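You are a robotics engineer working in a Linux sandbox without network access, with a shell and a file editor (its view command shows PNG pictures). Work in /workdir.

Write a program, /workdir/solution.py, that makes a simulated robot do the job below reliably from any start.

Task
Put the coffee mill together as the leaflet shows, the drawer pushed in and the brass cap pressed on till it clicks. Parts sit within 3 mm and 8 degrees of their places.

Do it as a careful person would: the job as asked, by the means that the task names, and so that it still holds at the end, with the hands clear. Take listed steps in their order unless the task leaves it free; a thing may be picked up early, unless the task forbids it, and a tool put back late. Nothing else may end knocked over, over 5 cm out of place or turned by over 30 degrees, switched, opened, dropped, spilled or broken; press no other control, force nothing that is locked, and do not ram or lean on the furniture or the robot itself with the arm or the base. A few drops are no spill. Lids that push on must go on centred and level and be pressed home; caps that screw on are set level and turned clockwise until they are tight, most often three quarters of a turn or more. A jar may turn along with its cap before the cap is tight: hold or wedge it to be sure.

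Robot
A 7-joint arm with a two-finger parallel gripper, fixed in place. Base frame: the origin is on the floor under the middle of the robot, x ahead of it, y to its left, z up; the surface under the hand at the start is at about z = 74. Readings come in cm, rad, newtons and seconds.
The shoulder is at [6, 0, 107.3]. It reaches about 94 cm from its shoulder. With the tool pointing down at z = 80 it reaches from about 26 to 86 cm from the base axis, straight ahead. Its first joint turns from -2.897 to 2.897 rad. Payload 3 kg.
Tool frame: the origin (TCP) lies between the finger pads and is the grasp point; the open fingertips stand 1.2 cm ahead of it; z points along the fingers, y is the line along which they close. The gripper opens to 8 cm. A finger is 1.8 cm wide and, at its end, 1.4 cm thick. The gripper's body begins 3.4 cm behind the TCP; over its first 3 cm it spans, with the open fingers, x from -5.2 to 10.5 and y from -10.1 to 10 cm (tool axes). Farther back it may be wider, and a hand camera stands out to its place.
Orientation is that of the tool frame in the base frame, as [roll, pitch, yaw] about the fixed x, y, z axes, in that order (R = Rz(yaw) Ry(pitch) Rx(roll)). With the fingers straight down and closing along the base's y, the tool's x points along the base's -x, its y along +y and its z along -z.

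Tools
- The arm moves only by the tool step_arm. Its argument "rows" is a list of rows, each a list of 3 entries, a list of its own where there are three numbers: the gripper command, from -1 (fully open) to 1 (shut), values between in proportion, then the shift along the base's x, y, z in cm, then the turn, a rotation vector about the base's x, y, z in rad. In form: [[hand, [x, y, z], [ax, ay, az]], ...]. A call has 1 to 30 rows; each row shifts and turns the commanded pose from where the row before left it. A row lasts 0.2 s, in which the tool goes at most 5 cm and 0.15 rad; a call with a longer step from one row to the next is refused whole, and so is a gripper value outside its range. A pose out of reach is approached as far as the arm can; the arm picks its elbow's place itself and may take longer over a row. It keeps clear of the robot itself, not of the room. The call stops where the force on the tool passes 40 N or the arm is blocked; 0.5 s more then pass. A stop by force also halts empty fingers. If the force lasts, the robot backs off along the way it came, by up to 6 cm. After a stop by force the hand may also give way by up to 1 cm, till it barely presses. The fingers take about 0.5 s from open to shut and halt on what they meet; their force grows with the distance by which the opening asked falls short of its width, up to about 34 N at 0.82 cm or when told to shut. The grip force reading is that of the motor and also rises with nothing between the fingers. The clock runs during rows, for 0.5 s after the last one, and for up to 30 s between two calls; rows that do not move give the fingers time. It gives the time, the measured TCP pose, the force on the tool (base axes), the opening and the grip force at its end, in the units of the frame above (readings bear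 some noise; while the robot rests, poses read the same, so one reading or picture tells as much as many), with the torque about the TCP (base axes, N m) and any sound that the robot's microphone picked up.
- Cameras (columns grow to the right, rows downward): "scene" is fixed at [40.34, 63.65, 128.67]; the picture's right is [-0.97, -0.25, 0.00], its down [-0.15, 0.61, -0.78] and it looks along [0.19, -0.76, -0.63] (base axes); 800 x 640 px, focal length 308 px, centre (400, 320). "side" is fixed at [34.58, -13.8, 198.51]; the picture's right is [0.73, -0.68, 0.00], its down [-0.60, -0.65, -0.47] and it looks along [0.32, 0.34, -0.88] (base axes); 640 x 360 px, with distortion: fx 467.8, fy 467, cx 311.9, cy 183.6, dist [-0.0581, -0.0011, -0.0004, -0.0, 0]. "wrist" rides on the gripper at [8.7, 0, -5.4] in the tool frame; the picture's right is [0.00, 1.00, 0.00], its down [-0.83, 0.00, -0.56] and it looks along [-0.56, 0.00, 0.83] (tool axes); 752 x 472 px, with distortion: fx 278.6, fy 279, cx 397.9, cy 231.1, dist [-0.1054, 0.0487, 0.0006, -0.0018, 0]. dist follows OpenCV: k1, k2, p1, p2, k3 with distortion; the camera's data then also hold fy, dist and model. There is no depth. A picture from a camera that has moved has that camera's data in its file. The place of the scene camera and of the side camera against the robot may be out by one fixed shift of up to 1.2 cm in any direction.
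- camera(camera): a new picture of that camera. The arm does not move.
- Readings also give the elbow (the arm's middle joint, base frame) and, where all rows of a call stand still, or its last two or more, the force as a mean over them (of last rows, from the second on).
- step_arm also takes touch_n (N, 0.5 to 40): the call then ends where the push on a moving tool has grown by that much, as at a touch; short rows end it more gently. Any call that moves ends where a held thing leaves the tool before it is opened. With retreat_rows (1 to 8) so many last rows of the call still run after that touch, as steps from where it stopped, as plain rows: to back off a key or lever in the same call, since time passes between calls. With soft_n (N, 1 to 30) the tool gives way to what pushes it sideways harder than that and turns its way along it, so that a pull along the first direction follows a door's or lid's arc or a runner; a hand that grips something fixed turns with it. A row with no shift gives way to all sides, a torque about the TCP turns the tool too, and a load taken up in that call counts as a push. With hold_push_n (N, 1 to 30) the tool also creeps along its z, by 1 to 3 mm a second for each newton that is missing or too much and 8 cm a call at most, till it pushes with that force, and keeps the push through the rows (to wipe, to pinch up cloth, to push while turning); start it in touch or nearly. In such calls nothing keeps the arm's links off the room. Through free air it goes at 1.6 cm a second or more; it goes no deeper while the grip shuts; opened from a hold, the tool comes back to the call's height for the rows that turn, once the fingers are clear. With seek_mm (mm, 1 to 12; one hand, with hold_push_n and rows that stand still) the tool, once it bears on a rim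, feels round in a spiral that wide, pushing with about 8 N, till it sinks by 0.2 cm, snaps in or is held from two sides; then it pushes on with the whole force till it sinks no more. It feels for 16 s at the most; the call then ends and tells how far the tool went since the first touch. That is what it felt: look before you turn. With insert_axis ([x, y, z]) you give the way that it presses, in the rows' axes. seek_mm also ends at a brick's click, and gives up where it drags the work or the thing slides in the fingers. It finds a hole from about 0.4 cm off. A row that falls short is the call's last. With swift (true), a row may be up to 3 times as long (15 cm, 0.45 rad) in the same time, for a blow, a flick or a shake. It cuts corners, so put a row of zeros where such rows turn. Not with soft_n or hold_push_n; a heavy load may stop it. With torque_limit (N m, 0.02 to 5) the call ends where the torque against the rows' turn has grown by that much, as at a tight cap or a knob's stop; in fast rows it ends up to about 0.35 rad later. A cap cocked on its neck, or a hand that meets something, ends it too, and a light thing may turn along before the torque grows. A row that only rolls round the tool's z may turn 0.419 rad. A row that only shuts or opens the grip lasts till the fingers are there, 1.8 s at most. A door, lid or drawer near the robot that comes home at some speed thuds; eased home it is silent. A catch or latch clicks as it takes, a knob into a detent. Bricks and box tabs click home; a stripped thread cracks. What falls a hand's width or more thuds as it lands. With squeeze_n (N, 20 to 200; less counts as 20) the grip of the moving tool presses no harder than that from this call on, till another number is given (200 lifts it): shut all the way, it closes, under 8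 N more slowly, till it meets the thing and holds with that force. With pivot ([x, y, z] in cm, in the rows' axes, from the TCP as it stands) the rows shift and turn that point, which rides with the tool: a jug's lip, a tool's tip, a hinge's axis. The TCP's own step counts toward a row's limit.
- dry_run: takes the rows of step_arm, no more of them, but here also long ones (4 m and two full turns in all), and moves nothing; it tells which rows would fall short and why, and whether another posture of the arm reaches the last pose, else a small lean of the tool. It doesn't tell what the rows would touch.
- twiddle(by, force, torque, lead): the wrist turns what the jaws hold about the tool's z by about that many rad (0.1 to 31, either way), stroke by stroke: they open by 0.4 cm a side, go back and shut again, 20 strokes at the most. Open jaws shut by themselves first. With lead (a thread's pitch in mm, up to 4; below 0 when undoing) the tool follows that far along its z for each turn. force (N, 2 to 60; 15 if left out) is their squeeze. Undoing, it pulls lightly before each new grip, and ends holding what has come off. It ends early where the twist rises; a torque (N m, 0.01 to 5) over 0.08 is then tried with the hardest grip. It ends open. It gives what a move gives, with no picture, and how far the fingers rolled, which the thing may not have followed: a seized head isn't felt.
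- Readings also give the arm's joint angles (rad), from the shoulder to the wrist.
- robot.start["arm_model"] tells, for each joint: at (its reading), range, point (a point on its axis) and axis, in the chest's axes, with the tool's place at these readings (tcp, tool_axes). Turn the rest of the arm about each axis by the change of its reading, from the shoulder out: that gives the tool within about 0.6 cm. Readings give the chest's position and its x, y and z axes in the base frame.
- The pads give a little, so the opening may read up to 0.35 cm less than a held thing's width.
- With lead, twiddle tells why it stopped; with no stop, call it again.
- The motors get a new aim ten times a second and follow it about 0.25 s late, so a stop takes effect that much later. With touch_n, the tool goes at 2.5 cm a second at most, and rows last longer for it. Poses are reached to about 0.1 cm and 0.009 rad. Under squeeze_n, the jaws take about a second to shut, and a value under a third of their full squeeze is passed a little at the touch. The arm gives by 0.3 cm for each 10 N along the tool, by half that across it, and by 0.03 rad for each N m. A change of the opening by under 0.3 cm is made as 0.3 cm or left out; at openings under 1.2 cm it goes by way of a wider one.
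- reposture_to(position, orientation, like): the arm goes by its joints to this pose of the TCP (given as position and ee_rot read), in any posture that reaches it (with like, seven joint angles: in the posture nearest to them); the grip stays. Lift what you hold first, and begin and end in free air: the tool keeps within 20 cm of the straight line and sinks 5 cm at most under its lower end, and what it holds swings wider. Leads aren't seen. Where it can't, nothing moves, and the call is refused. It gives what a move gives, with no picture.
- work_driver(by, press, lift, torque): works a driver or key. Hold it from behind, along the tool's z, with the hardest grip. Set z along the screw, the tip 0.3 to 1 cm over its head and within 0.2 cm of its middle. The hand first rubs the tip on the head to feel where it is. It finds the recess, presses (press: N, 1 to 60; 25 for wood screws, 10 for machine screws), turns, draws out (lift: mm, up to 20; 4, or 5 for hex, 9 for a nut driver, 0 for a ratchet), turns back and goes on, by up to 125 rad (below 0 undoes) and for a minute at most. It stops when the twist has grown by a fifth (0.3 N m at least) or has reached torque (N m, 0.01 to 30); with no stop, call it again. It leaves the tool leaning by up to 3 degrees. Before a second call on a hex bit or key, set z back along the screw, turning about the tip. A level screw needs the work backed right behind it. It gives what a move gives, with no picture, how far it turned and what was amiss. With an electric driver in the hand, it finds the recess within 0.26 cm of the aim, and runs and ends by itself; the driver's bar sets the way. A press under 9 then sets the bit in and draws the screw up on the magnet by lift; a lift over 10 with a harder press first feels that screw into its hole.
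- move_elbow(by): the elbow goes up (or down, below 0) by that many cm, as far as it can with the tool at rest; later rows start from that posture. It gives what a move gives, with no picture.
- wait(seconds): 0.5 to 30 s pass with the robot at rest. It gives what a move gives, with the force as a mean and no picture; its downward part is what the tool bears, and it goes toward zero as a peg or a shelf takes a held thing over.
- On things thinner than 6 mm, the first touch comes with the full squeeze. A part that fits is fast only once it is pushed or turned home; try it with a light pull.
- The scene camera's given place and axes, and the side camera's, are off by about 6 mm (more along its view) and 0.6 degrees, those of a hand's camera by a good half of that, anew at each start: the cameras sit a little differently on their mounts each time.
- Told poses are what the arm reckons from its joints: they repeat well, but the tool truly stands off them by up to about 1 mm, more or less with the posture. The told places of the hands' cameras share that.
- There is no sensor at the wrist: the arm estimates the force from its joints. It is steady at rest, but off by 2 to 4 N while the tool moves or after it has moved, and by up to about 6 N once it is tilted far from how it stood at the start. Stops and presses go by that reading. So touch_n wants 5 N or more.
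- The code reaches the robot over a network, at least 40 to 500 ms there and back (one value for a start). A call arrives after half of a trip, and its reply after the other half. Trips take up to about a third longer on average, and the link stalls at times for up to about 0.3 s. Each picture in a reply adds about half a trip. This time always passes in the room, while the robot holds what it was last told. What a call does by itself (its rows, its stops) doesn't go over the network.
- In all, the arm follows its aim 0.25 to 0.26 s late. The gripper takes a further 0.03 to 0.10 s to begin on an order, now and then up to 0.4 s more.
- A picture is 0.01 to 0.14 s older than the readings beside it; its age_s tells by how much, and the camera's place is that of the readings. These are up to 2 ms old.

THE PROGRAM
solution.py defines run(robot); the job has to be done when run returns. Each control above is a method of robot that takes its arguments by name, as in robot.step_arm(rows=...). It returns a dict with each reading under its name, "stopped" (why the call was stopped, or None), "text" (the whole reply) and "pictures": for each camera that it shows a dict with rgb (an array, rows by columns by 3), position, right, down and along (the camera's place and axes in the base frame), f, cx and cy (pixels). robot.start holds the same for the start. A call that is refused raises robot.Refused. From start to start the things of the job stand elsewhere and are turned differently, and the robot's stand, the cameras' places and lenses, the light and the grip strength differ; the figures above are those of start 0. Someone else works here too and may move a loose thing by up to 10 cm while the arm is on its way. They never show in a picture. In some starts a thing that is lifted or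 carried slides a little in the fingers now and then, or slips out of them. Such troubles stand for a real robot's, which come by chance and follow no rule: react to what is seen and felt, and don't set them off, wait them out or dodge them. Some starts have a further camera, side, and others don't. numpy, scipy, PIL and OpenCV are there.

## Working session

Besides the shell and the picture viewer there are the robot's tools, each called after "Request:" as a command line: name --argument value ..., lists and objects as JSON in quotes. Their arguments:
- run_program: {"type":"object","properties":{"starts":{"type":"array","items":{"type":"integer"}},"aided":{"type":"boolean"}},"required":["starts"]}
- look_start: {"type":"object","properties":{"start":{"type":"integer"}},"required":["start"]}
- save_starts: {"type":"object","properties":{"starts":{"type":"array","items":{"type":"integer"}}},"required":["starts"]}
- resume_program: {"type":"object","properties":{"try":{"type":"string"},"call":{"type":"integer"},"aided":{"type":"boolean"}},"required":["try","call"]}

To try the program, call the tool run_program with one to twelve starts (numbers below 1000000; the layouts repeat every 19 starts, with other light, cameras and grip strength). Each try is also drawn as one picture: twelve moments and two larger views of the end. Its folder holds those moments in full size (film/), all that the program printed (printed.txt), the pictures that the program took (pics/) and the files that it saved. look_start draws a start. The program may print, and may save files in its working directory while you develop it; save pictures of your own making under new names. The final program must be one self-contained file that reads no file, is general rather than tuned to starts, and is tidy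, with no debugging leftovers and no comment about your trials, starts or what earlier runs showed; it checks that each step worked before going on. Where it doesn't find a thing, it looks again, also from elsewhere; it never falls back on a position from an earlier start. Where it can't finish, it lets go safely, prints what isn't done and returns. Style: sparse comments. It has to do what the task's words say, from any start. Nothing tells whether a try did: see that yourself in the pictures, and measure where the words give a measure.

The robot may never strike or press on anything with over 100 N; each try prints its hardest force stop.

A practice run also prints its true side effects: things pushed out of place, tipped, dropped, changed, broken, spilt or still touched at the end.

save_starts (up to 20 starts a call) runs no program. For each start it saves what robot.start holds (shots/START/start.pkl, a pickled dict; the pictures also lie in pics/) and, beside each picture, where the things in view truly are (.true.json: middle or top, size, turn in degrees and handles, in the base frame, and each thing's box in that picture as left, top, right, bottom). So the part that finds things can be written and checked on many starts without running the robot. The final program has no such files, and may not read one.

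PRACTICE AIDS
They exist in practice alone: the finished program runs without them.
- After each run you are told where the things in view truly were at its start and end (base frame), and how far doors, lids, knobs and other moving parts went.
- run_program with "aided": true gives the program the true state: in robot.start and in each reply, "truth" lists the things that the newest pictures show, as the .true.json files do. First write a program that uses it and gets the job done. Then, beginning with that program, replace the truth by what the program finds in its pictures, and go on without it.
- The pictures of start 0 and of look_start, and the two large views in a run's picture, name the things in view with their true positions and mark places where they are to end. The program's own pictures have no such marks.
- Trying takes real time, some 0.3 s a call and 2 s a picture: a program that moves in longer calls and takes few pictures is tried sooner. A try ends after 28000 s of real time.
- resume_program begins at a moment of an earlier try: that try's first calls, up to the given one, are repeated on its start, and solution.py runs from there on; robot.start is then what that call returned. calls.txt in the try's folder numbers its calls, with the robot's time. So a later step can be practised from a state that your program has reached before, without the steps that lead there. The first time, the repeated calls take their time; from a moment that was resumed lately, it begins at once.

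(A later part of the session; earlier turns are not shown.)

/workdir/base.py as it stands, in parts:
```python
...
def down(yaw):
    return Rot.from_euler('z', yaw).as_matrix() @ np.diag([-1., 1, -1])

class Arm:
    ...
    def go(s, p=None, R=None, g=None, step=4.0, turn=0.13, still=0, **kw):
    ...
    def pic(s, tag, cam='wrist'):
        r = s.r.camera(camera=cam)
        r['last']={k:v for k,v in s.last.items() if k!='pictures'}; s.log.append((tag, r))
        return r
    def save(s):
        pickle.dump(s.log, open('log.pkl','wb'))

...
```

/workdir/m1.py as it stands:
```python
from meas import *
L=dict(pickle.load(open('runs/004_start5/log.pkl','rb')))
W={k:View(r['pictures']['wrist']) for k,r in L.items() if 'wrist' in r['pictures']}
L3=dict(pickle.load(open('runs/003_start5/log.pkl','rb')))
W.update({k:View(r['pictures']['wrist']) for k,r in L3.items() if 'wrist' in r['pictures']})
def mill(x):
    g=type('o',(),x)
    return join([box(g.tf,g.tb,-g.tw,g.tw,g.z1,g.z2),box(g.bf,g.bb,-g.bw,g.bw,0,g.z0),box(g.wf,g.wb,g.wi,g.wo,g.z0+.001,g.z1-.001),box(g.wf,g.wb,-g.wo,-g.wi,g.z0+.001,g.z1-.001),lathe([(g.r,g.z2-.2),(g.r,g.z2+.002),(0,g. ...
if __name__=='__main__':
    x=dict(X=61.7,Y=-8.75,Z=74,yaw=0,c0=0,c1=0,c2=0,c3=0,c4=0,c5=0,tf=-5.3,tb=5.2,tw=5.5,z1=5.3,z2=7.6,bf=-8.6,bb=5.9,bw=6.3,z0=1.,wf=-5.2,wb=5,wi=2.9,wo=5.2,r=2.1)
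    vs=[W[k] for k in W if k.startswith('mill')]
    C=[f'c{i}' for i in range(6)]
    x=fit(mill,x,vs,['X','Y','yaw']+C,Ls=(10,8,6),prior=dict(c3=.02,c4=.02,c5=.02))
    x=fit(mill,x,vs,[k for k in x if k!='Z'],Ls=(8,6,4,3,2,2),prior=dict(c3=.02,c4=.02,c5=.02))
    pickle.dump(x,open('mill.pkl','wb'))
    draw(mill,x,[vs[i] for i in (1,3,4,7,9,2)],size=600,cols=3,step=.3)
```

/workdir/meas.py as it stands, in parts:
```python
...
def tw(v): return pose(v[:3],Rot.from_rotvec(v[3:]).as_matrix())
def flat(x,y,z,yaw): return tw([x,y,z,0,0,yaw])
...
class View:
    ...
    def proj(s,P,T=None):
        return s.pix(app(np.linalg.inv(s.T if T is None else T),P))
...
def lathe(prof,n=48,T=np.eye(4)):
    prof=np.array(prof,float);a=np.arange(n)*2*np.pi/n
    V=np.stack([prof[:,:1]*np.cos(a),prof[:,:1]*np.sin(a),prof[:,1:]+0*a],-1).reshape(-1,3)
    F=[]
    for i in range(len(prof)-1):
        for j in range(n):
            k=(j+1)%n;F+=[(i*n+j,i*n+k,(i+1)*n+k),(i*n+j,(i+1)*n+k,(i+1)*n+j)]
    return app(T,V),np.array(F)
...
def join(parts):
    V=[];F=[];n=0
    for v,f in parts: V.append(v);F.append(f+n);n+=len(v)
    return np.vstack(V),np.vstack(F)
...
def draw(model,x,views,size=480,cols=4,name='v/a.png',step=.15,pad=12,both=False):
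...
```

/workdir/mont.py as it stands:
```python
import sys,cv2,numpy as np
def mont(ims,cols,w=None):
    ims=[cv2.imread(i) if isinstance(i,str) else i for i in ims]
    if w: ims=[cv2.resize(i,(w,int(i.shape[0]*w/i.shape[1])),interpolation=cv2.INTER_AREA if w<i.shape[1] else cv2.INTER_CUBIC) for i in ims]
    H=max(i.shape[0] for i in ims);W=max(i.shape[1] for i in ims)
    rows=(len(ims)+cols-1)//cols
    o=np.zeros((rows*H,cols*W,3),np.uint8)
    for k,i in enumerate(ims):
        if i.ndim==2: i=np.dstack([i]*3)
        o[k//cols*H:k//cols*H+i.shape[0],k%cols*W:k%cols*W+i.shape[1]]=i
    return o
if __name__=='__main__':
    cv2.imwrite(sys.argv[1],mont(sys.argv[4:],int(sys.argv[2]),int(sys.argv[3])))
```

View /workdir/v/a.png

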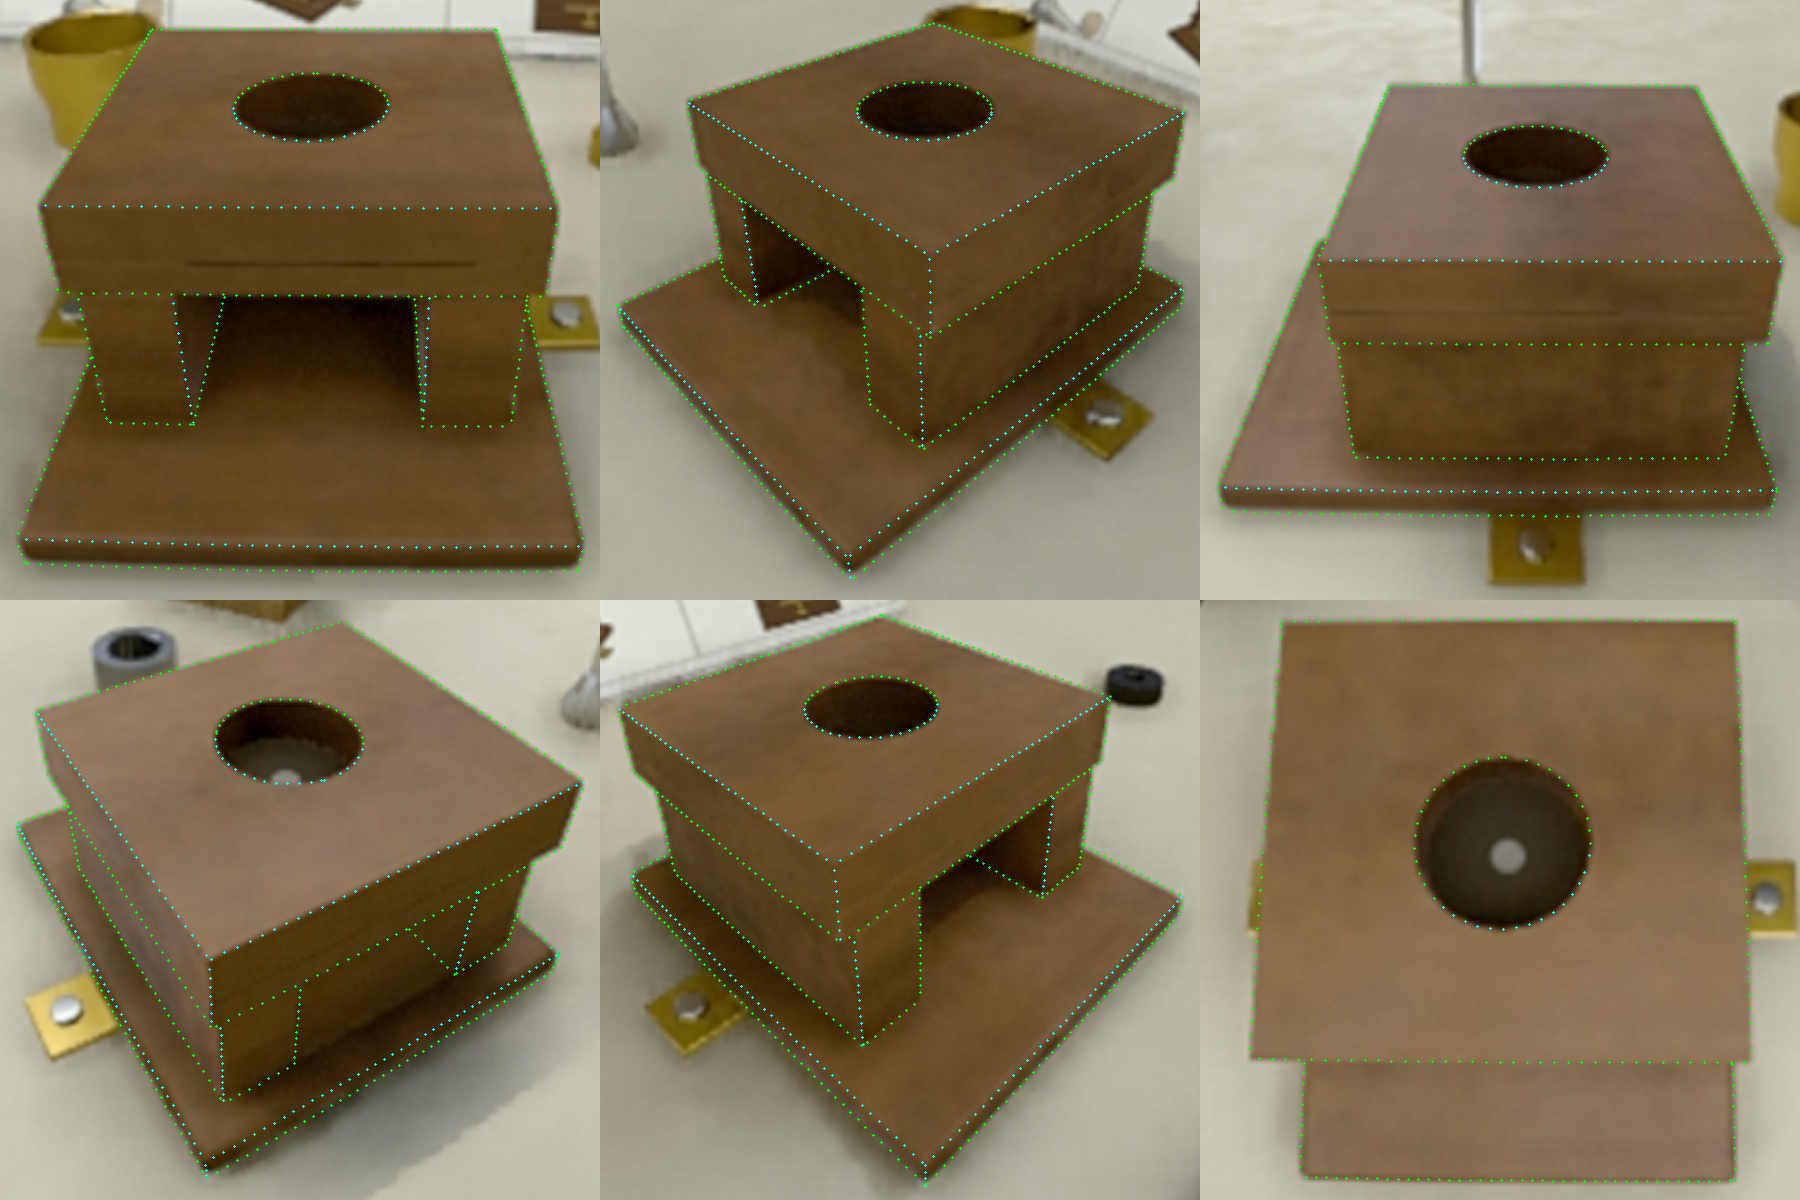

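```bash
cd /workdir; cat > m2.py <<'E'
from m1 import *
xm=pickle.load(open('mill.pkl','rb'))
CAM={k:v for k,v in xm.items() if k[0]=='c'}
for v in W.values(): v.T=v.told@tw(list(CAM.values()))
def crop(v,P,r,size=400):
    c=v.proj(np.array(P,float));k=size/2/(279*r/np.linalg.norm(P-v.T[:3,3]))
    A=np.array([[-k,0,size/2+k*c[0]],[0,-k,size/2+k*c[1]]]);im=cv2.warpAffine(v.rgb[:,:,::-1],A,(size,size),flags=cv2.INTER_CUBIC)
    return (255*(im/255.)**.75).astype(np.uint8)
P=dict(drawer=([38.5,3.5,76],7.5),ring=([45.7,-7,75.3],3),shaft=([58.4,10.2,80.5],6),hopper=([74.7,1.4,76.3],4),cap=([71.9,-20.5,74.9],2),collar=([63.2,-29.7,74.6],2.3),crank=([50.5,-43.2,75],5.3),cover=([44.9,-23.3,75],3.5))
if __name__=='__main__':
    o=[]
    for n,ks in dict(drawer=['0_0','1.57_0','-1.57_0','0_-0.35'],crank=['0_0','1.57_0','-1.57_0','0_-0.35'],shaft=['0_0.3']).items():
        o+=[crop(W[n+'_'+k],*P[n]) for k in ks]
    o+=[crop(W['shaft'],*P['shaft']),crop(W['mill_0.8_0.45'],*P['shaft']),crop(W['mill_1.57_0.45'],*P['hopper']),crop(W['ring_0_0.3'],*P['ring']),crop(W['cover_0_0.3'],*P['cover']),crop(W['collar_0_0.3'],*P['collar']),crop(W['cap'],*P['cap'])]
    cv2.imwrite('v/a.png',mont(o,4))
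E
python3 m2.py
```

```text
(no output)
```

View /workdir/v/a.png

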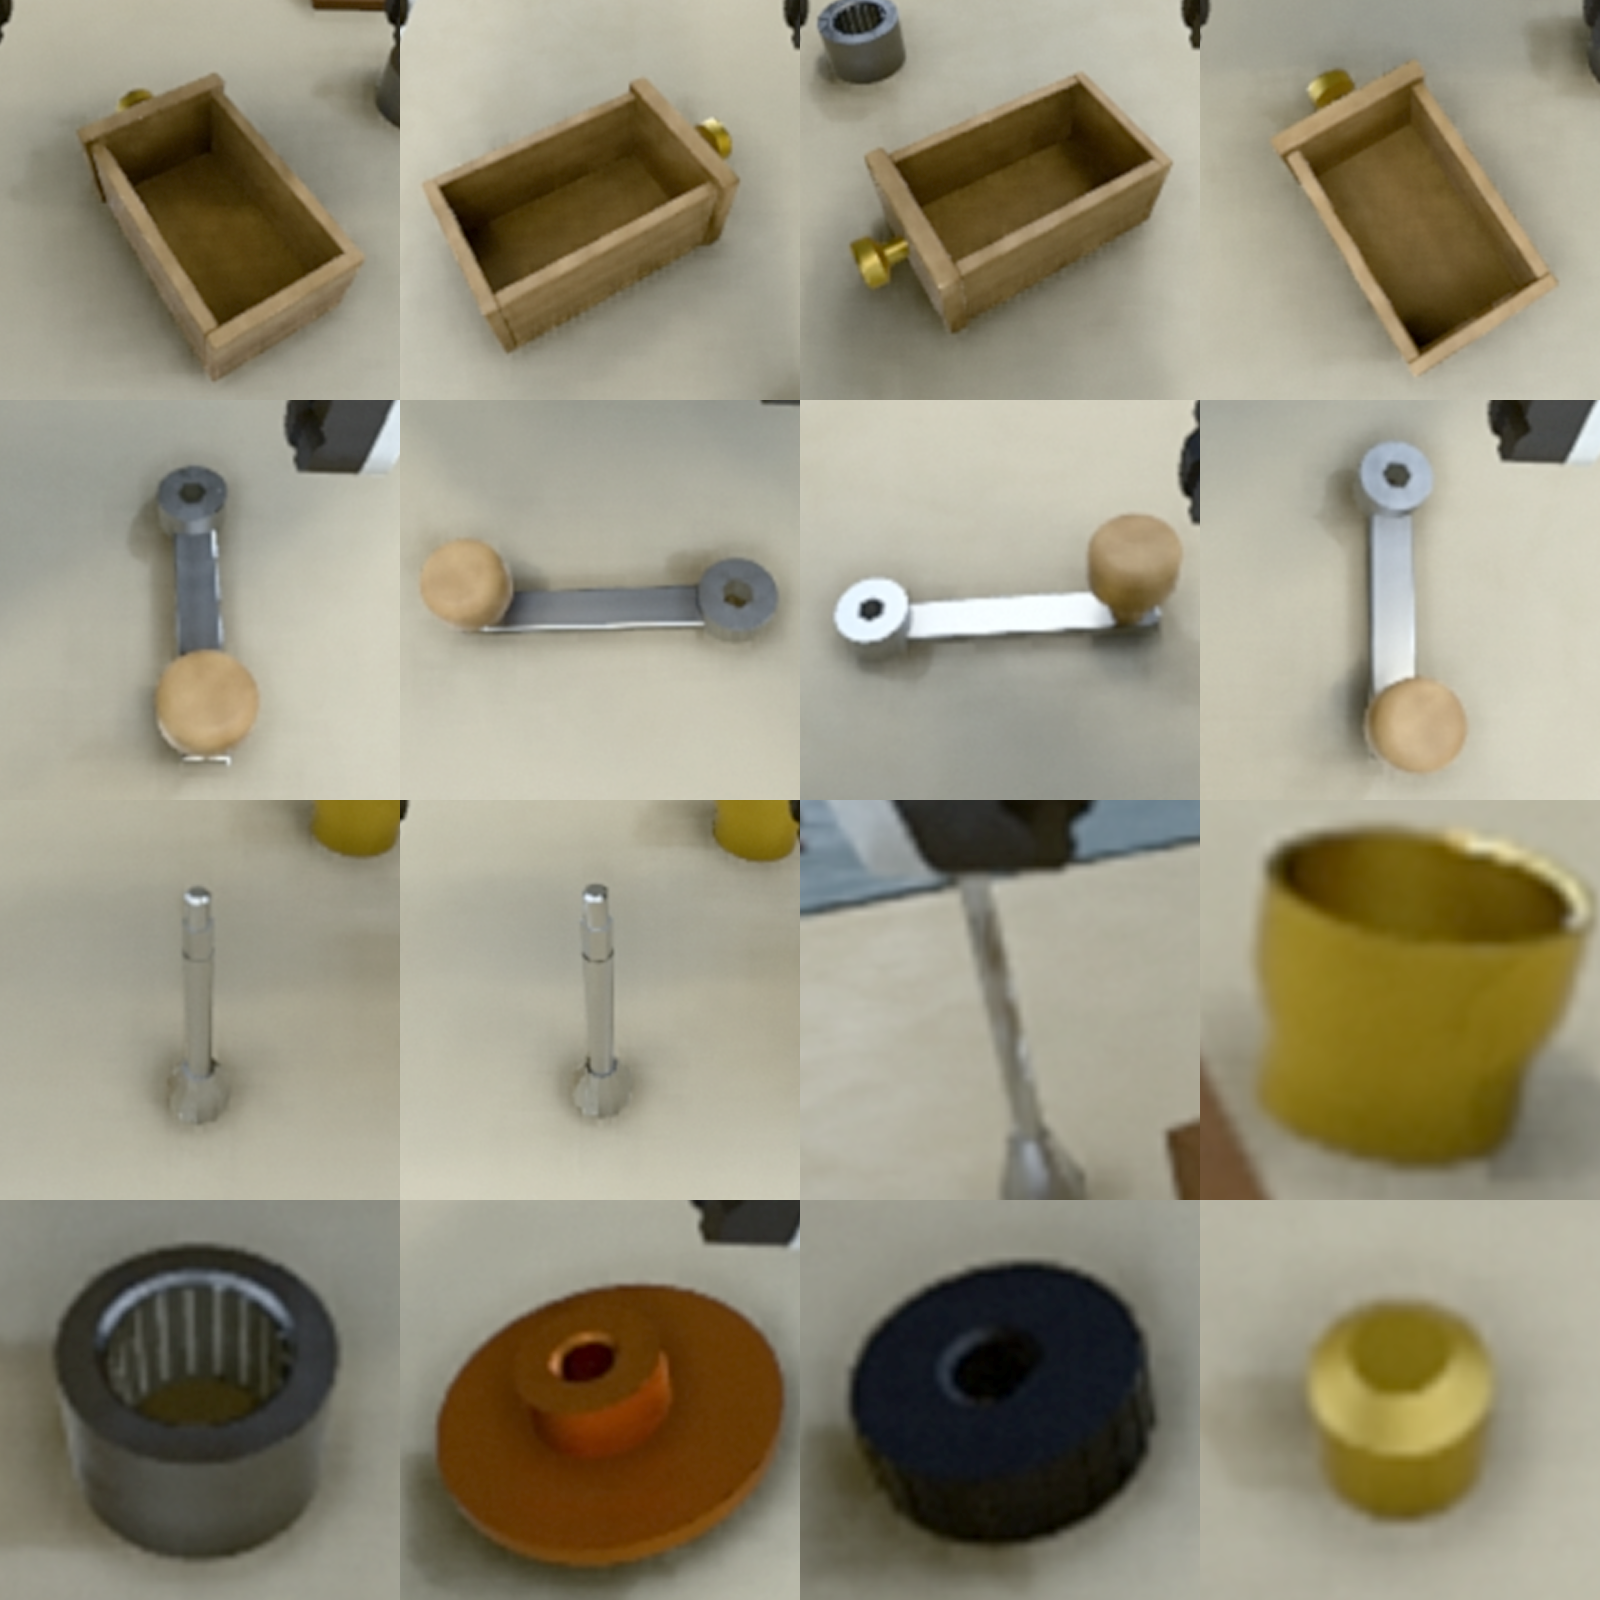

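```bash
cd /workdir; cat > m3.py <<'E'
from m2 import *
import sys
G=lambda x:type('o',(),x)
def ring(x): g=G(x);return lathe([(g.ri,0),(g.rb,0),(g.r,g.zb),(g.r,g.h),(g.rc,g.h),(g.ri,g.zc),(g.ri,0)])
def collar(x): g=G(x);return lathe([(g.ri,0),(g.r,0),(g.r,g.h),(g.rc,g.h),(g.ri,g.zc),(g.ri,0)])
def cap(x): g=G(x);return lathe([(0,0),(g.r,0),(g.r,g.z1),(g.r2,g.h),(0,g.h)])
def cover(x): g=G(x);return lathe([(g.ri,0),(2.,0),(2.,g.z0),(g.r,g.z0),(g.r,g.z1),(g.r2,g.z2),(g.r2,g.h),(g.rc,g.h),(g.ri,g.zc),(g.ri,0)])
def hopper(x): g=G(x);return lathe([(g.ri0,0),(g.r0,0),(g.r0,g.z1),(g.r2,g.z2),(g.r,g.z3),(g.r,g.h),(g.ri,g.h),(g.ri0,g.z1),(g.ri0,0)])
def shaft(x): g=G(x);return join([lathe([(0,0),(g.r0,0),(g.r0,g.z0),(g.r1,g.z1),(g.r,g.z1),(g.r,g.z2),(0,g.z2)],24),lathe([(g.rh,g.z2),(g.rh,g.z3),(0,g.z3)],6),lathe([(g.rt,g.z3),(g.rt,g.z4),(g.r5,g.h),(0,g.h)],24)])
def crank(x): g=G(x);return join([lathe([(0,0),(g.r,0),(g.r,g.h),(0,g.h)]),lathe([(g.rh,g.h-.1),(g.rh,g.h+.002),(0,g.h+.002)],6,flat(0,0,0,np.pi/6)),box(.5,g.l,-g.w,g.w,g.z0,g.z1),lathe([(g.k0,g.z1),(g.k1,g.z2),(g.k2,g.z3),(g.k3,g.z4),(0,g.z4)],T=flat(g.kx,0,0,0))])
def drawer(x):
    g=G(x);T=tw([0,0,g.kz,0,-np.pi/2,0])
    return join([box(-g.t,0,-g.fw,g.fw,g.fz,g.fh),box(0.001,g.l,-g.w,g.w,0,g.h),box(0.002,g.l-g.tb,-g.wi,g.wi,g.h-.1,g.h+.002),lathe([(g.k0,g.t),(g.k0,g.kx0),(g.k1,g.kx0),(g.k1,g.kx1),(0,g.kx1)],T=T)])
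S=dict(ring=(ring,dict(ri=1.3,rb=1.9,zb=.15,r=2,h=2.6,rc=1.45,zc=2.45)),collar=(collar,dict(ri=.47,r=1.6,h=1.2,rc=.6,zc=1.05)),cap=(cap,dict(r=.9,z1=1.35,r2=.45,h=1.8)),
 cover=(cover,dict(ri=.47,z0=.4,r=2.95,z1=.7,r2=1.2,z2=.8,h=2.1,rc=.6,zc=1.95)),hopper=(hopper,dict(ri0=2.05,r0=2.45,z1=1.7,r2=2.85,z2=3,r=3,z3=4.4,h=4.6,ri=2.7)),
 shaft=(shaft,dict(r0=1.25,z0=.3,r1=.6,z1=2.4,r=.42,z2=8.5,rh=.38,z3=9.9,rt=.28,z4=10.85,r5=.17,h=11)),
 crank=(crank,dict(r=1.1,h=1.,rh=.4,l=7.2,w=.55,z0=0,z1=.3,k0=.5,k1=1.05,z2=1.6,k2=1.1,z3=2.6,k3=.75,z4=3,kx=6.6)),
 drawer=(drawer,dict(t=.6,fw=3,fz=0,fh=4.1,l=8.8,w=2.65,h=3.8,tb=.45,wi=2.2,k0=.35,kx0=1.7,k1=.85,kx1=2.4,kz=2)))
o=[]
for n in sys.argv[1:]:
    f,x=S[n];free=list(x);x=dict(x,X=P[n][0][0],Y=P[n][0][1],Z=74,yaw=0,**CAM);pf=['X','Y']
    if n=='crank': x['yaw']=np.radians(135);x['X']-=3.3*np.cos(x['yaw']);x['Y']-=3.3*np.sin(x['yaw']);pf+=['yaw']
    if n=='drawer': x['yaw']=np.radians(211);x['X']-=3.2*np.cos(x['yaw']);x['Y']-=3.2*np.sin(x['yaw']);pf+=['yaw']
    if n=='shaft': x['yaw']=np.radians(-114+30)
    vs=[W[k] for k in W if k.startswith(n)]
    if n=='hopper': vs+=[W['mill_1.57_0.45'],W['mill_-1.57_0.45'],W['mill2']]
    st=.05 if n!='drawer' else .15
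    print(n);x=fit(f,x,vs,pf,Ls=(5,3),step=st,quiet=True);x=fit(f,x,vs,pf+free,Ls=(4,3,2,2),step=st,prior={k:.3 for k in free})
    o+=draw(f,x,[vs[i] for i in (0,1,-2,-1)],size=400,name=None,step=st*2)
cv2.imwrite('v/a.png',mont(o,4))
E
export OMP_NUM_THREADS=1; python3 m3.py ring collar cap;  python3 m3.py cover hopper crank drawer
```

```text
ring
{'X': 45.694, 'Y': -6.953, 'ri': 1.415, 'rb': 1.9, 'zb': -0.005, 'r': 1.996, 'h': 2.61, 'rc': 1.418, 'zc': 2.626}
med res [0.221 0.279 0.236 0.206 0.264]
collar
{'X': 63.224, 'Y': -29.678, 'ri': 0.544, 'r': 1.609, 'h': 1.189, 'rc': 0.554, 'zc': 1.233}
med res [0.329 0.276 0.27  0.247 0.321 0.477]
cap
{'X': 71.889, 'Y': -20.488, 'r': 0.893, 'z1': 1.403, 'r2': 0.492, 'h': 1.83}
med res [0.221 0.203 0.309 0.19  0.212]
cover
{'X': 44.918, 'Y': -23.257, 'ri': 0.552, 'z0': 0.61, 'r': 2.955, 'z1': 0.997, 'r2': 1.202, 'z2': 1.026, 'h': 2.116, 'rc': 0.555, 'zc': 2.124}
med res [0.206 0.273 0.219 0.205 0.195 0.195]
hopper
{'X': 74.766, 'Y': 1.468, 'ri0': 2.08, 'r0': 2.499, 'z1': 1.917, 'r2': 2.653, 'z2': 2.047, 'r': 2.952, 'z3': 4.653, 'h': 4.636, 'ri': 2.735}
med res [0.272 0.211 0.27  0.246 0.226 0.498 0.511 0.346]
crank
{'X': 53.02, 'Y': -45.642, 'yaw': 2.365, 'r': 1.002, 'h': 1.04, 'rh': 0.405, 'l': 7.479, 'w': 0.558, 'z0': 0.352, 'z1': 0.361, 'k0': 0.488, 'k1': 1.045, 'z2': 1.711, 'k2': 1.071, 'z3': 2.713, 'k3': 0.912, 'z4': 3.056, 'kx': 6.799}
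med res [0.32  0.313 0.261 0.212 0.381 0.308]
drawer
{'X': 41.211, 'Y': 5.175, 'yaw': 3.691, 't': 0.668, 'fw': 2.968, 'fz': 0.024, 'fh': 3.981, 'l': 8.734, 'w': 2.777, 'h': 3.776, 'tb': 0.47, 'wi': 2.311, 'k0': 0.136, 'kx0': 1.761, 'k1': 0.868, 'kx1': 2.378, 'kz': 2.191}
med res [0.259 0.285 0.25  0.269 0.246 0.257]
```

View /workdir/v/a.png

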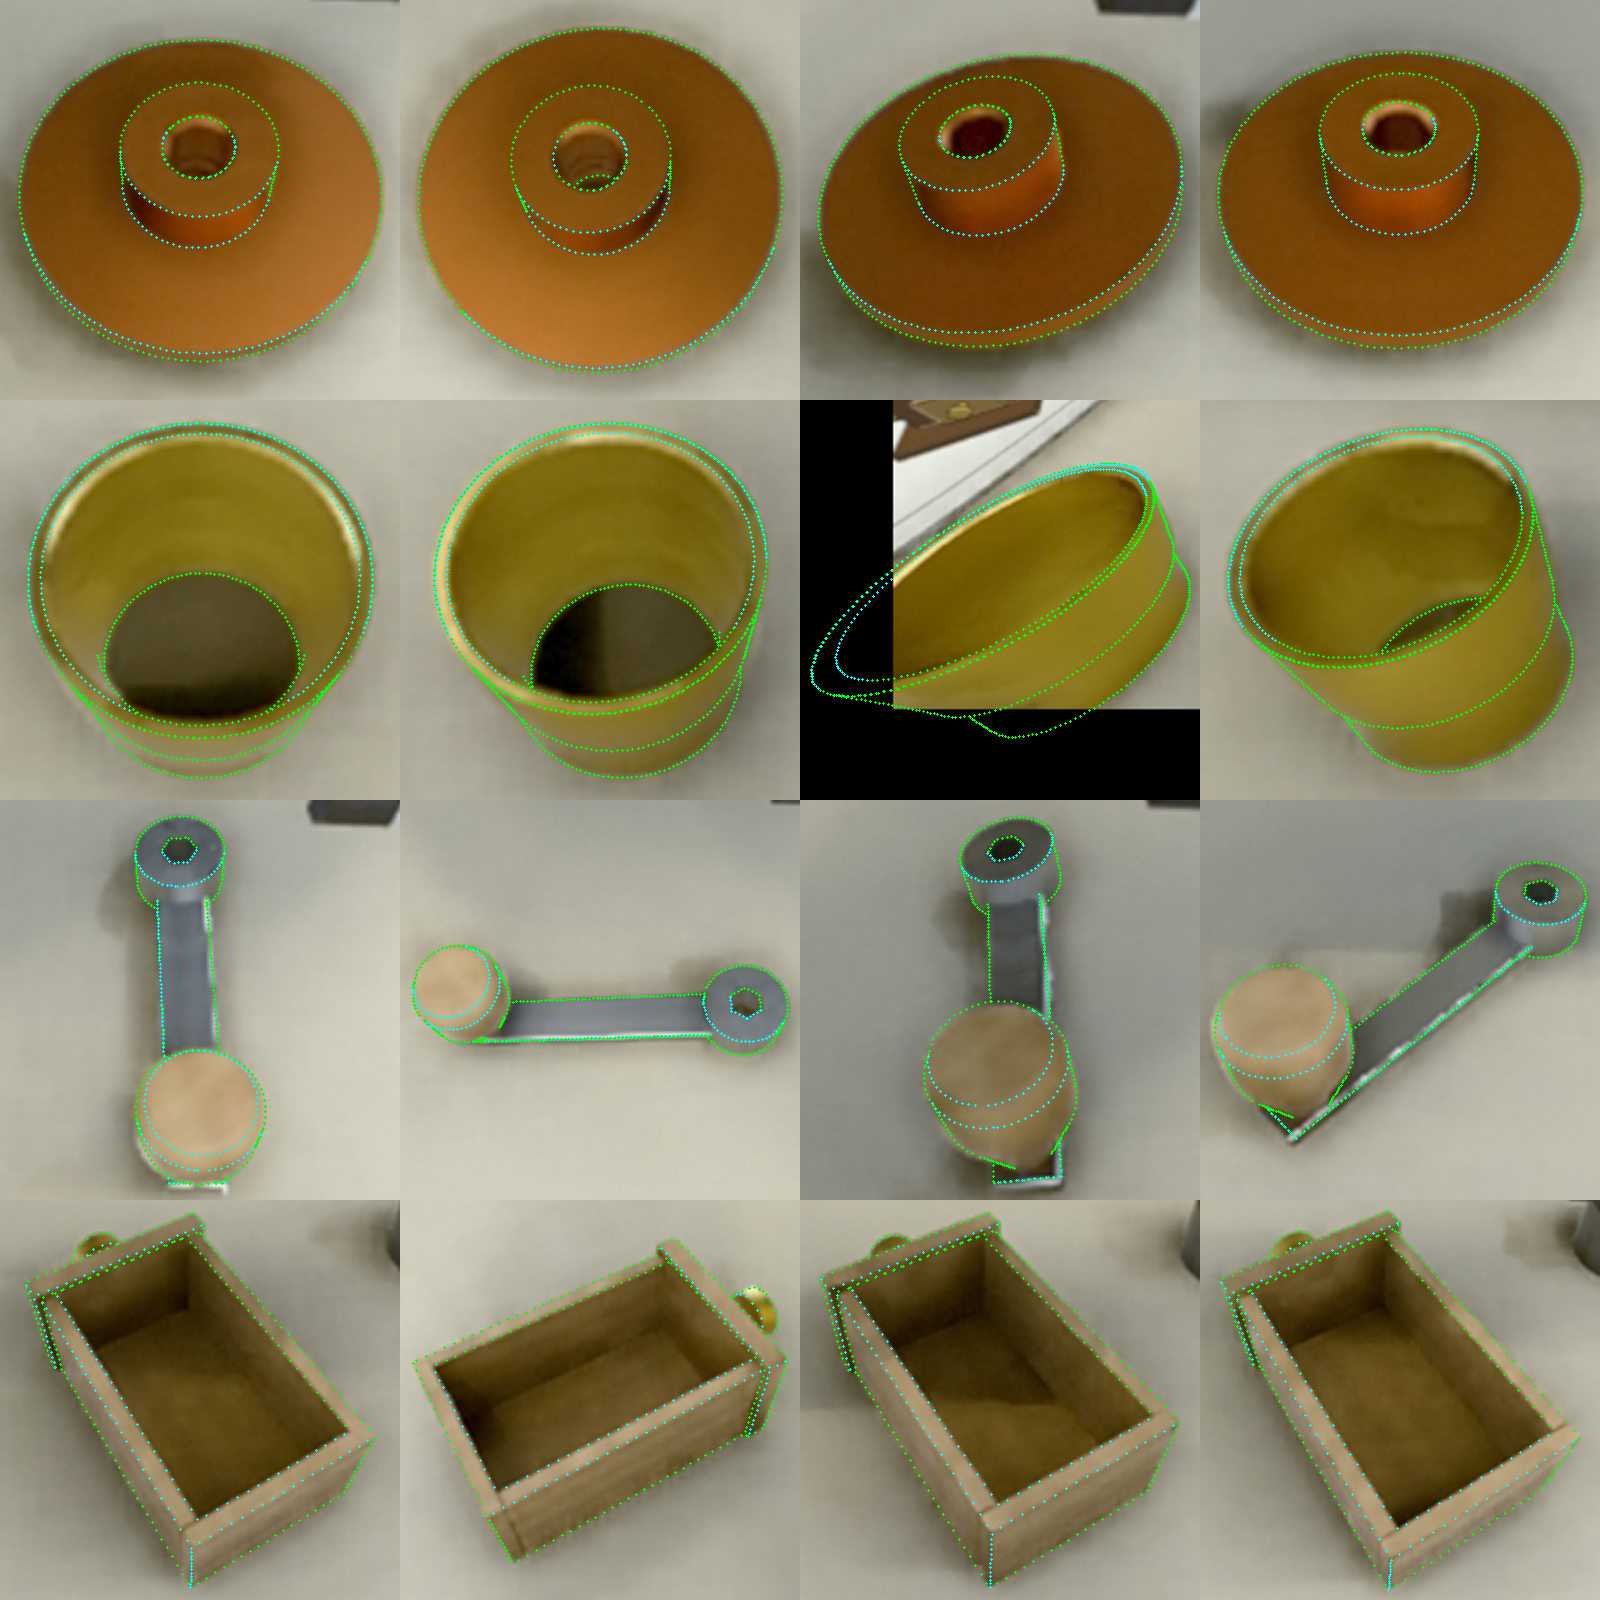

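```bash
cd /workdir; cat > proto.py <<'E'
M=np.array([61.515,-8.939,74])
def show(a,tag):
    l=a.last; extra={k:v for k,v in l.items() if k not in ('text','clock','position','ee_rot','contact_force','wrist_torque','opening','grasp_force','joint angles','elbow',"joints allow a turn about the tool's z of",'chest position','chest axes','truth','pictures','mean force','arm_model') and v is not None}
    print(tag,np.round(a.p,2),l['position'],l['contact_force'],l['wrist_torque'],l['opening'],l['grasp_force'],extra)
def truth(a,tag,name):
    r=a.pic(tag)
    print('   ',tag,[(t['centre'],t['yaw'],t['tilt'],t['foot_top_z']) for t in r['truth'] if name in t['name']])
def op(w): return 1-w/4
def pick(a,n,xy,z,yaw,w):
    a.go([a.p[0],a.p[1],max(a.p[2],99)]); a.go([*xy,99],down(yaw),g=op(w)); a.go([*xy,74+z+3]); a.go([*xy,74+z],step=1); a.pic(n+'_pre')
    a.go(g=1,still=2); show(a,n+' grip'); truth(a,n+'_grip',n)
    a.go([*xy,74+z+2],step=1); a.go([*xy,99]); show(a,n+' up'); truth(a,n+'_up',n)
def place(a,n,z,yaw,w,gap,xy=M[:2]):
    a.go([*xy,99],down(yaw)); a.go([*xy,74+z+gap],step=2,still=1); truth(a,n+'_over',n); show(a,n+' over')
    a.go([*xy,74+z-.3],step=.25,touch_n=6); show(a,n+' down'); truth(a,n+'_down',n)
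def leave(a,n,w):
    a.go(g=op(w),still=1); a.go(a.p+[0,0,5],step=1.5); truth(a,n+'_left',n)
def run(robot):
    a=Arm(robot)
    pick(a,'ring',(45.694,-6.953),2.9,0,6); place(a,'ring',6+2.9,0,6,2); leave(a,'ring',6)
    y=3.691; d=np.array([np.cos(y),np.sin(y)])
    pick(a,'drawer',np.array([41.211,5.175])+d*1.6,3.2,y-np.pi,8)
    a.go([45,-9,90],down(np.pi/2)); a.go([45,-9,74+3.3],step=2);a.go([45,-9,74+3.1],step=.1); a.go(g=-1,still=1); a.go([45,-9,90]); a.go(R=down(0)); a.go(R=down(-np.pi/2));
    pick(a,'drawer',(45,-9),3.2,-np.pi/2,8)
    x0=M[0]-5-8.75+1.6-.5
    a.go([x0,M[1],90],down(0)); a.go([x0,M[1],74+3.2+1.2],step=2,still=1); truth(a,'drawer_over','drawer'); a.pic('drawer_scene','scene')
    a.go(a.p+[2.2,0,0],step=.3,touch_n=6); show(a,'drawer in'); truth(a,'drawer_in','drawer')
    a.go(a.p+[0,0,-.2]); a.go(g=-1,still=1); a.go(a.p+[-1,0,6]); truth(a,'drawer_left','drawer')
    a.go([x0+2.2-1.6-2.4-2,M[1],a.p[2]],g=op(0.3)); a.go(a.p*[1,1,0]+[0,0,74+3.6],step=1); truth(a,'drawer_push','drawer')
    a.go([M[0]-5-2.4-.9+.3,M[1],a.p[2]],step=.5,touch_n=8); show(a,'drawer pushed'); truth(a,'drawer_pushed','drawer'); a.pic('drawer_scene2','scene')
    a.go(a.p+[-2,0,0])
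    pick(a,'shaft',(58.4,10.22),10,0,3); place(a,'shaft',6+10,0,3,3); leave(a,'shaft',3)
    pick(a,'hopper',(74.766,1.468),4.0,0,8); place(a,'hopper',7.6+4.0,0,8,1.5); leave(a,'hopper',8)
    pick(a,'cover',(44.918,-23.257),2.35,0,5); place(a,'cover',11.6+2.35,0,5,5.8); leave(a,'cover',5)
    pick(a,'collar',(63.224,-29.678),1.4,0,5); place(a,'collar',13.7+1.4,0,5,3.7); leave(a,'collar',5)
    a.pic('end','scene')
    a.save()
E
cat base.py proto.py > solution.py
```

```text
(no output)
```

Request:
run_program --starts '[5]' --aided true

```text
start 5: the program ran to its end; ended at 178 s after 135 calls; force stops 0; side effects: none; picture: runs/005_start5/film.png
truly, at the start (base frame, cm): mill drawer middle [38.5, 3.5, 76.0], turned 121.0 degrees; ring burr middle [45.7, -7.0, 75.3], turned 86.0 degrees; burr shaft middle [58.4, 10.2, 79.5], turned -114.0 degrees; brass hopper middle [74.7, 1.4, 76.3], turned 39.0 degrees; copper cover middle [44.9, -23.3, 75.0], turned 106.0 degrees; black collar middle [63.2, -29.7, 74.6], turned -160.0 degrees; crank middle [50.5, -43.2, 75.5], turned 135.0 degrees; brass cap middle [71.9, -20.5, 74.9], turned -34.0 degrees
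truly, at the end (base frame, cm): mill drawer middle [59.5, -8.9, 77.0], turned -90.0 degrees; ring burr middle [61.5, -9.0, 81.4], turned 86.0 degrees; burr shaft middle [61.5, -8.9, 85.6], turned -112.0 degrees; brass hopper middle [61.5, -9.0, 83.9], turned 41.0 degrees; copper cover middle [61.5, -9.0, 86.6], turned 109.0 degrees; black collar middle [61.5, -8.9, 88.3], turned -159.0 degrees; crank middle [50.5, -43.2, 75.5], turned 135.0 degrees; brass cap middle [71.9, -20.5, 74.9], turned -34.0 degrees; leaflet middle [92.8, -10.1, 87.3], turned -95.0 degrees
[83.7, 88.3])]
    hopper_left [([61.5, -9.0, 83.9], 41.0, 0, [81.6, 86.2])]
cover grip [ 44.92 -23.26  76.35] [44.78, -23.15, 76.38] [-0.2, 1.9, -1.9] [-0.17, -0.05, 0.14] 2.2 24.6 {}
    cover_grip [([44.9, -23.2, 75.1], 112.0, 0, [74.0, 76.1])]
cover up [ 44.92 -23.26  99.  ] [44.74, -23.16, 98.99] [0.3, 2.0, -1.7] [-0.16, -0.06, 0.01] 2.2 25.4 {}
    cover_up [([44.9, -23.2, 97.7], 112.0, 0, [96.6, 98.7])]
    cover_over [([61.6, -8.8, 92.4], 112.0, 0, [91.4, 93.5])]
cover over [61.52 -8.94 93.75] [61.44, -8.81, 93.75] [-0.6, 0.3, -2.3] [0.0, -0.09, 0.01] 2.2 25.2 {}
stopped stopped in row 24: the force on the tool changed by as much as was asked; the commanded pose now lies on the row's line, as far along as the tool got
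cover down [61.41 -8.84 88.55] [61.41, -8.84, 88.55] [-0.5, 1.1, -0.2] [-0.1, -0.06, 0.18] 2.2 24.7 {'stopped': "stopped in row 24: the force on the tool changed by as much as was asked; the commanded pose now lies on the row's line, as far along as the tool got", 'stopped in row 24': "the force on the tool changed by as much as was asked; the commanded pose now lies on the row's line, as far along as the tool got"}
    cover_down [([61.6, -8.9, 87.2], 112.0, 0, [86.2, 88.3])]
    cover_left [([61.4, -9.1, 86.6], 109.0, 0, [85.6, 87.7])]
collar grip [ 63.22 -29.68  75.4 ] [63.24, -29.64, 75.4] [0.0, 1.0, -0.6] [-0.06, 0.03, 0.07] 2.92 25.2 {}
    collar_grip [([63.2, -29.6, 74.6], -159.0, 0, [74.0, 75.2])]
collar up [ 63.22 -29.68  99.  ] [63.24, -29.64, 99.08] [-0.6, 0.5, -0.8] [0.0, -0.14, 0.04] 2.92 25.0 {}
    collar_up [([63.2, -29.7, 98.3], -159.0, 0, [97.7, 98.9])]
    collar_over [([61.5, -8.9, 92.0], -159.0, 0, [91.4, 92.6])]
collar over [61.52 -8.94 92.8 ] [61.57, -8.88, 92.78] [-0.1, 2.3, -1.7] [-0.31, -0.05, 0.17] 2.92 25.4 {}
stopped stopped in row 16: the force on the tool changed by as much as was asked; the commanded pose now lies on the row's line, as far along as the tool got
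collar down [61.57 -8.86 89.11] [61.57, -8.86, 89.11] [-1.4, 0.8, -1.6] [-0.12, -0.23, 0.21] 2.92 24.8 {'stopped': "stopped in row 16: the force on the tool changed by as much as was asked; the commanded pose now lies on the row's line, as far along as the tool got", 'stopped in row 16': "the force on the tool changed by as much as was asked; the commanded pose now lies on the row's line, as far along as the tool got"}
    collar_down [([61.6, -8.9, 88.3], -159.0, 0, [87.7, 88.9])]
    collar_left [([61.5, -8.9, 88.3], -159.0, 0, [87.7, 88.9])]
```

```bash
cd /workdir; cut -c1-150 runs/005_start5/printed.txt | grep -v '^stopped' | head -52;  python3 - <<'E'
import pickle,cv2
from mont import mont
L=dict(pickle.load(open('runs/005_start5/log.pkl','rb')))
im=lambda k: list(L[k]['pictures'].values())[0]['rgb'][:,:,::-1]
ks=['ring_grip','ring_over','drawer_over','drawer_pushed','shaft_grip','shaft_over','hopper_over','cover_grip','cover_over','cover_left','collar_over','collar_left']
cv2.imwrite('v/a.png',mont([im(k)[170:450,258:538][::-1,::-1] for k in ks],4,450))
E
```

```text
ring grip [45.69 -6.95 76.9 ] [45.7, -6.98, 76.88] [1.0, -0.1, -0.4] [0.04, 0.08, 0.22] 3.96 24.2 {}
    ring_grip [([45.7, -7.0, 75.3], 86.0, 0, [74.0, 76.6])]
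ring up [45.69 -6.95 99.  ] [45.62, -6.93, 98.99] [-0.9, 1.1, -2.4] [-0.07, -0.21, 0.07] 3.96 25.0 {}
    ring_up [([45.6, -6.9, 97.4], 86.0, 0, [96.1, 98.7])]
    ring_over [([61.5, -9.0, 83.3], 86.0, 0, [82.0, 84.6])]
ring over [61.52 -8.94 84.9 ] [61.45, -8.93, 84.88] [-1.5, 0.7, -2.6] [0.03, -0.17, 0.22] 3.96 24.9 {}
ring down [61.54 -9.01 82.95] [61.54, -9.01, 82.95] [-1.1, 0.1, 0.3] [-0.01, -0.22, 0.16] 3.96 24.6 {'stopped': "stopped in row 10: the force on the t
    ring_down [([61.5, -9.0, 81.4], 86.0, 0, [80.1, 82.7])]
    ring_left [([61.5, -9.0, 81.4], 86.0, 0, [80.1, 82.7])]
drawer grip [39.85  4.34 77.2 ] [39.88, 4.4, 77.21] [-0.1, 1.2, -0.8] [-0.07, -0.09, 0.13] 5.6 25.4 {}
    drawer_grip [([38.5, 3.6, 76.1], 122.0, 0, [74.0, 78.1])]
drawer up [39.85  4.34 99.  ] [39.81, 4.39, 99.04] [-0.3, 1.7, -3.3] [-0.22, -0.11, -0.05] 5.6 25.1 {}
    drawer_up [([38.4, 3.6, 97.9], 122.0, 0, [95.8, 99.9])]
drawer grip [45.  -9.  77.2] [44.95, -8.9, 77.25] [-0.1, 0.3, 0.1] [-0.08, -0.01, 0.14] 5.6 25.2 {}
    drawer_grip [([44.9, -10.6, 76.1], 180.0, 0, [74.0, 78.1])]
drawer up [45. -9. 99.] [44.85, -8.93, 99.08] [-0.1, 2.3, -3.1] [-0.2, -0.11, -0.15] 5.6 25.2 {}
    drawer_up [([44.9, -10.6, 97.9], 180.0, 0, [95.8, 99.9])]
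    drawer_over [([50.5, -9.0, 77.3], -90.0, 0, [75.3, 79.4])]
drawer in [51.07 -8.94 78.4 ] [51.07, -8.95, 78.55] [-0.8, 0.9, -0.9] [-0.21, -0.2, -0.01] 5.6 24.8 {}
    drawer_in [([52.7, -9.0, 77.3], -90.0, 0, [75.3, 79.4])]
    drawer_left [([52.6, -8.9, 77.0], -90.0, 4, [74.5, 79.5])]
    drawer_push [([52.6, -8.9, 77.0], -90.0, 4, [74.5, 79.5])]
drawer pushed [53.04 -8.95 77.72] [53.04, -8.95, 77.72] [-0.8, 0.1, -2.0] [-0.13, -0.09, 0.07] 0.32 0.1 {'stopped': "stopped in row 17: the force on t
    drawer_pushed [([59.5, -8.9, 77.0], -90.0, 0, [75.0, 79.1])]
shaft grip [58.4  10.22 84.  ] [58.46, 10.28, 84.06] [-0.6, 1.5, -0.4] [-0.12, -0.17, 0.04] 0.72 25.1 {}
    shaft_grip [([58.4, 10.3, 79.5], -113.0, 0, [74.0, 85.0])]
shaft up [58.4  10.22 99.  ] [58.37, 10.19, 99.02] [0.5, 1.7, -2.3] [-0.12, -0.05, 0.06] 0.72 25.6 {}
    shaft_up [([58.3, 10.2, 94.5], -113.0, 0, [89.0, 100.0])]
    shaft_over [([61.5, -8.9, 88.4], -113.0, 0, [82.9, 93.9])]
shaft over [61.52 -8.94 93.  ] [61.56, -8.9, 93.01] [-0.8, 1.2, -1.0] [-0.07, -0.08, 0.14] 0.72 24.5 {}
shaft down [61.57 -8.91 90.18] [61.57, -8.91, 90.18] [-1.8, 0.8, -0.9] [-0.07, -0.18, 0.13] 0.72 24.9 {'stopped': "stopped in row 14: the force on the
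    shaft_down [([61.5, -8.9, 85.6], -112.0, 0, [80.1, 91.1])]
    shaft_left [([61.4, -9.0, 85.6], -112.0, 0, [80.1, 91.1])]
hopper grip [74.77  1.47 78.  ] [74.7, 1.51, 78.02] [-0.3, 0.3, -2.5] [0.02, -0.2, 0.06] 5.88 25.1 {}
    hopper_grip [([74.7, 1.5, 76.3], 39.0, 0, [74.0, 78.6])]
hopper up [74.77  1.47 99.  ] [74.69, 1.56, 98.93] [-0.9, 0.8, -2.3] [-0.01, -0.19, 0.05] 5.88 25.1 {}
    hopper_up [([74.8, 1.5, 97.3], 39.0, 0, [94.9, 99.6])]
    hopper_over [([61.6, -9.0, 86.0], 39.0, 0, [83.6, 88.3])]
hopper over [61.52 -8.94 87.1 ] [61.57, -8.95, 87.65] [0.0, -0.6, 9.0] [0.07, -0.04, 0.11] 5.88 25.0 {}
hopper down [61.58 -8.95 87.66] [61.58, -8.95, 87.66] [0.7, 0.0, 0.3] [0.11, -0.02, 0.07] 5.88 24.6 {'stopped': "stopped in row 3: the force on the to
    hopper_down [([61.6, -9.0, 86.0], 39.0, 0, [83.7, 88.3])]
    hopper_left [([61.5, -9.0, 83.9], 41.0, 0, [81.6, 86.2])]
cover grip [ 44.92 -23.26  76.35] [44.78, -23.15, 76.38] [-0.2, 1.9, -1.9] [-0.17, -0.05, 0.14] 2.2 24.6 {}
    cover_grip [([44.9, -23.2, 75.1], 112.0, 0, [74.0, 76.1])]
cover up [ 44.92 -23.26  99.  ] [44.74, -23.16, 98.99] [0.3, 2.0, -1.7] [-0.16, -0.06, 0.01] 2.2 25.4 {}
    cover_up [([44.9, -23.2, 97.7], 112.0, 0, [96.6, 98.7])]
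    cover_over [([61.6, -8.8, 92.4], 112.0, 0, [91.4, 93.5])]
cover over [61.52 -8.94 93.75] [61.44, -8.81, 93.75] [-0.6, 0.3, -2.3] [0.0, -0.09, 0.01] 2.2 25.2 {}
cover down [61.41 -8.84 88.55] [61.41, -8.84, 88.55] [-0.5, 1.1, -0.2] [-0.1, -0.06, 0.18] 2.2 24.7 {'stopped': "stopped in row 24: the force on the t
    cover_down [([61.6, -8.9, 87.2], 112.0, 0, [86.2, 88.3])]
    cover_left [([61.4, -9.1, 86.6], 109.0, 0, [85.6, 87.7])]
collar grip [ 63.22 -29.68  75.4 ] [63.24, -29.64, 75.4] [0.0, 1.0, -0.6] [-0.06, 0.03, 0.07] 2.92 25.2 {}
```

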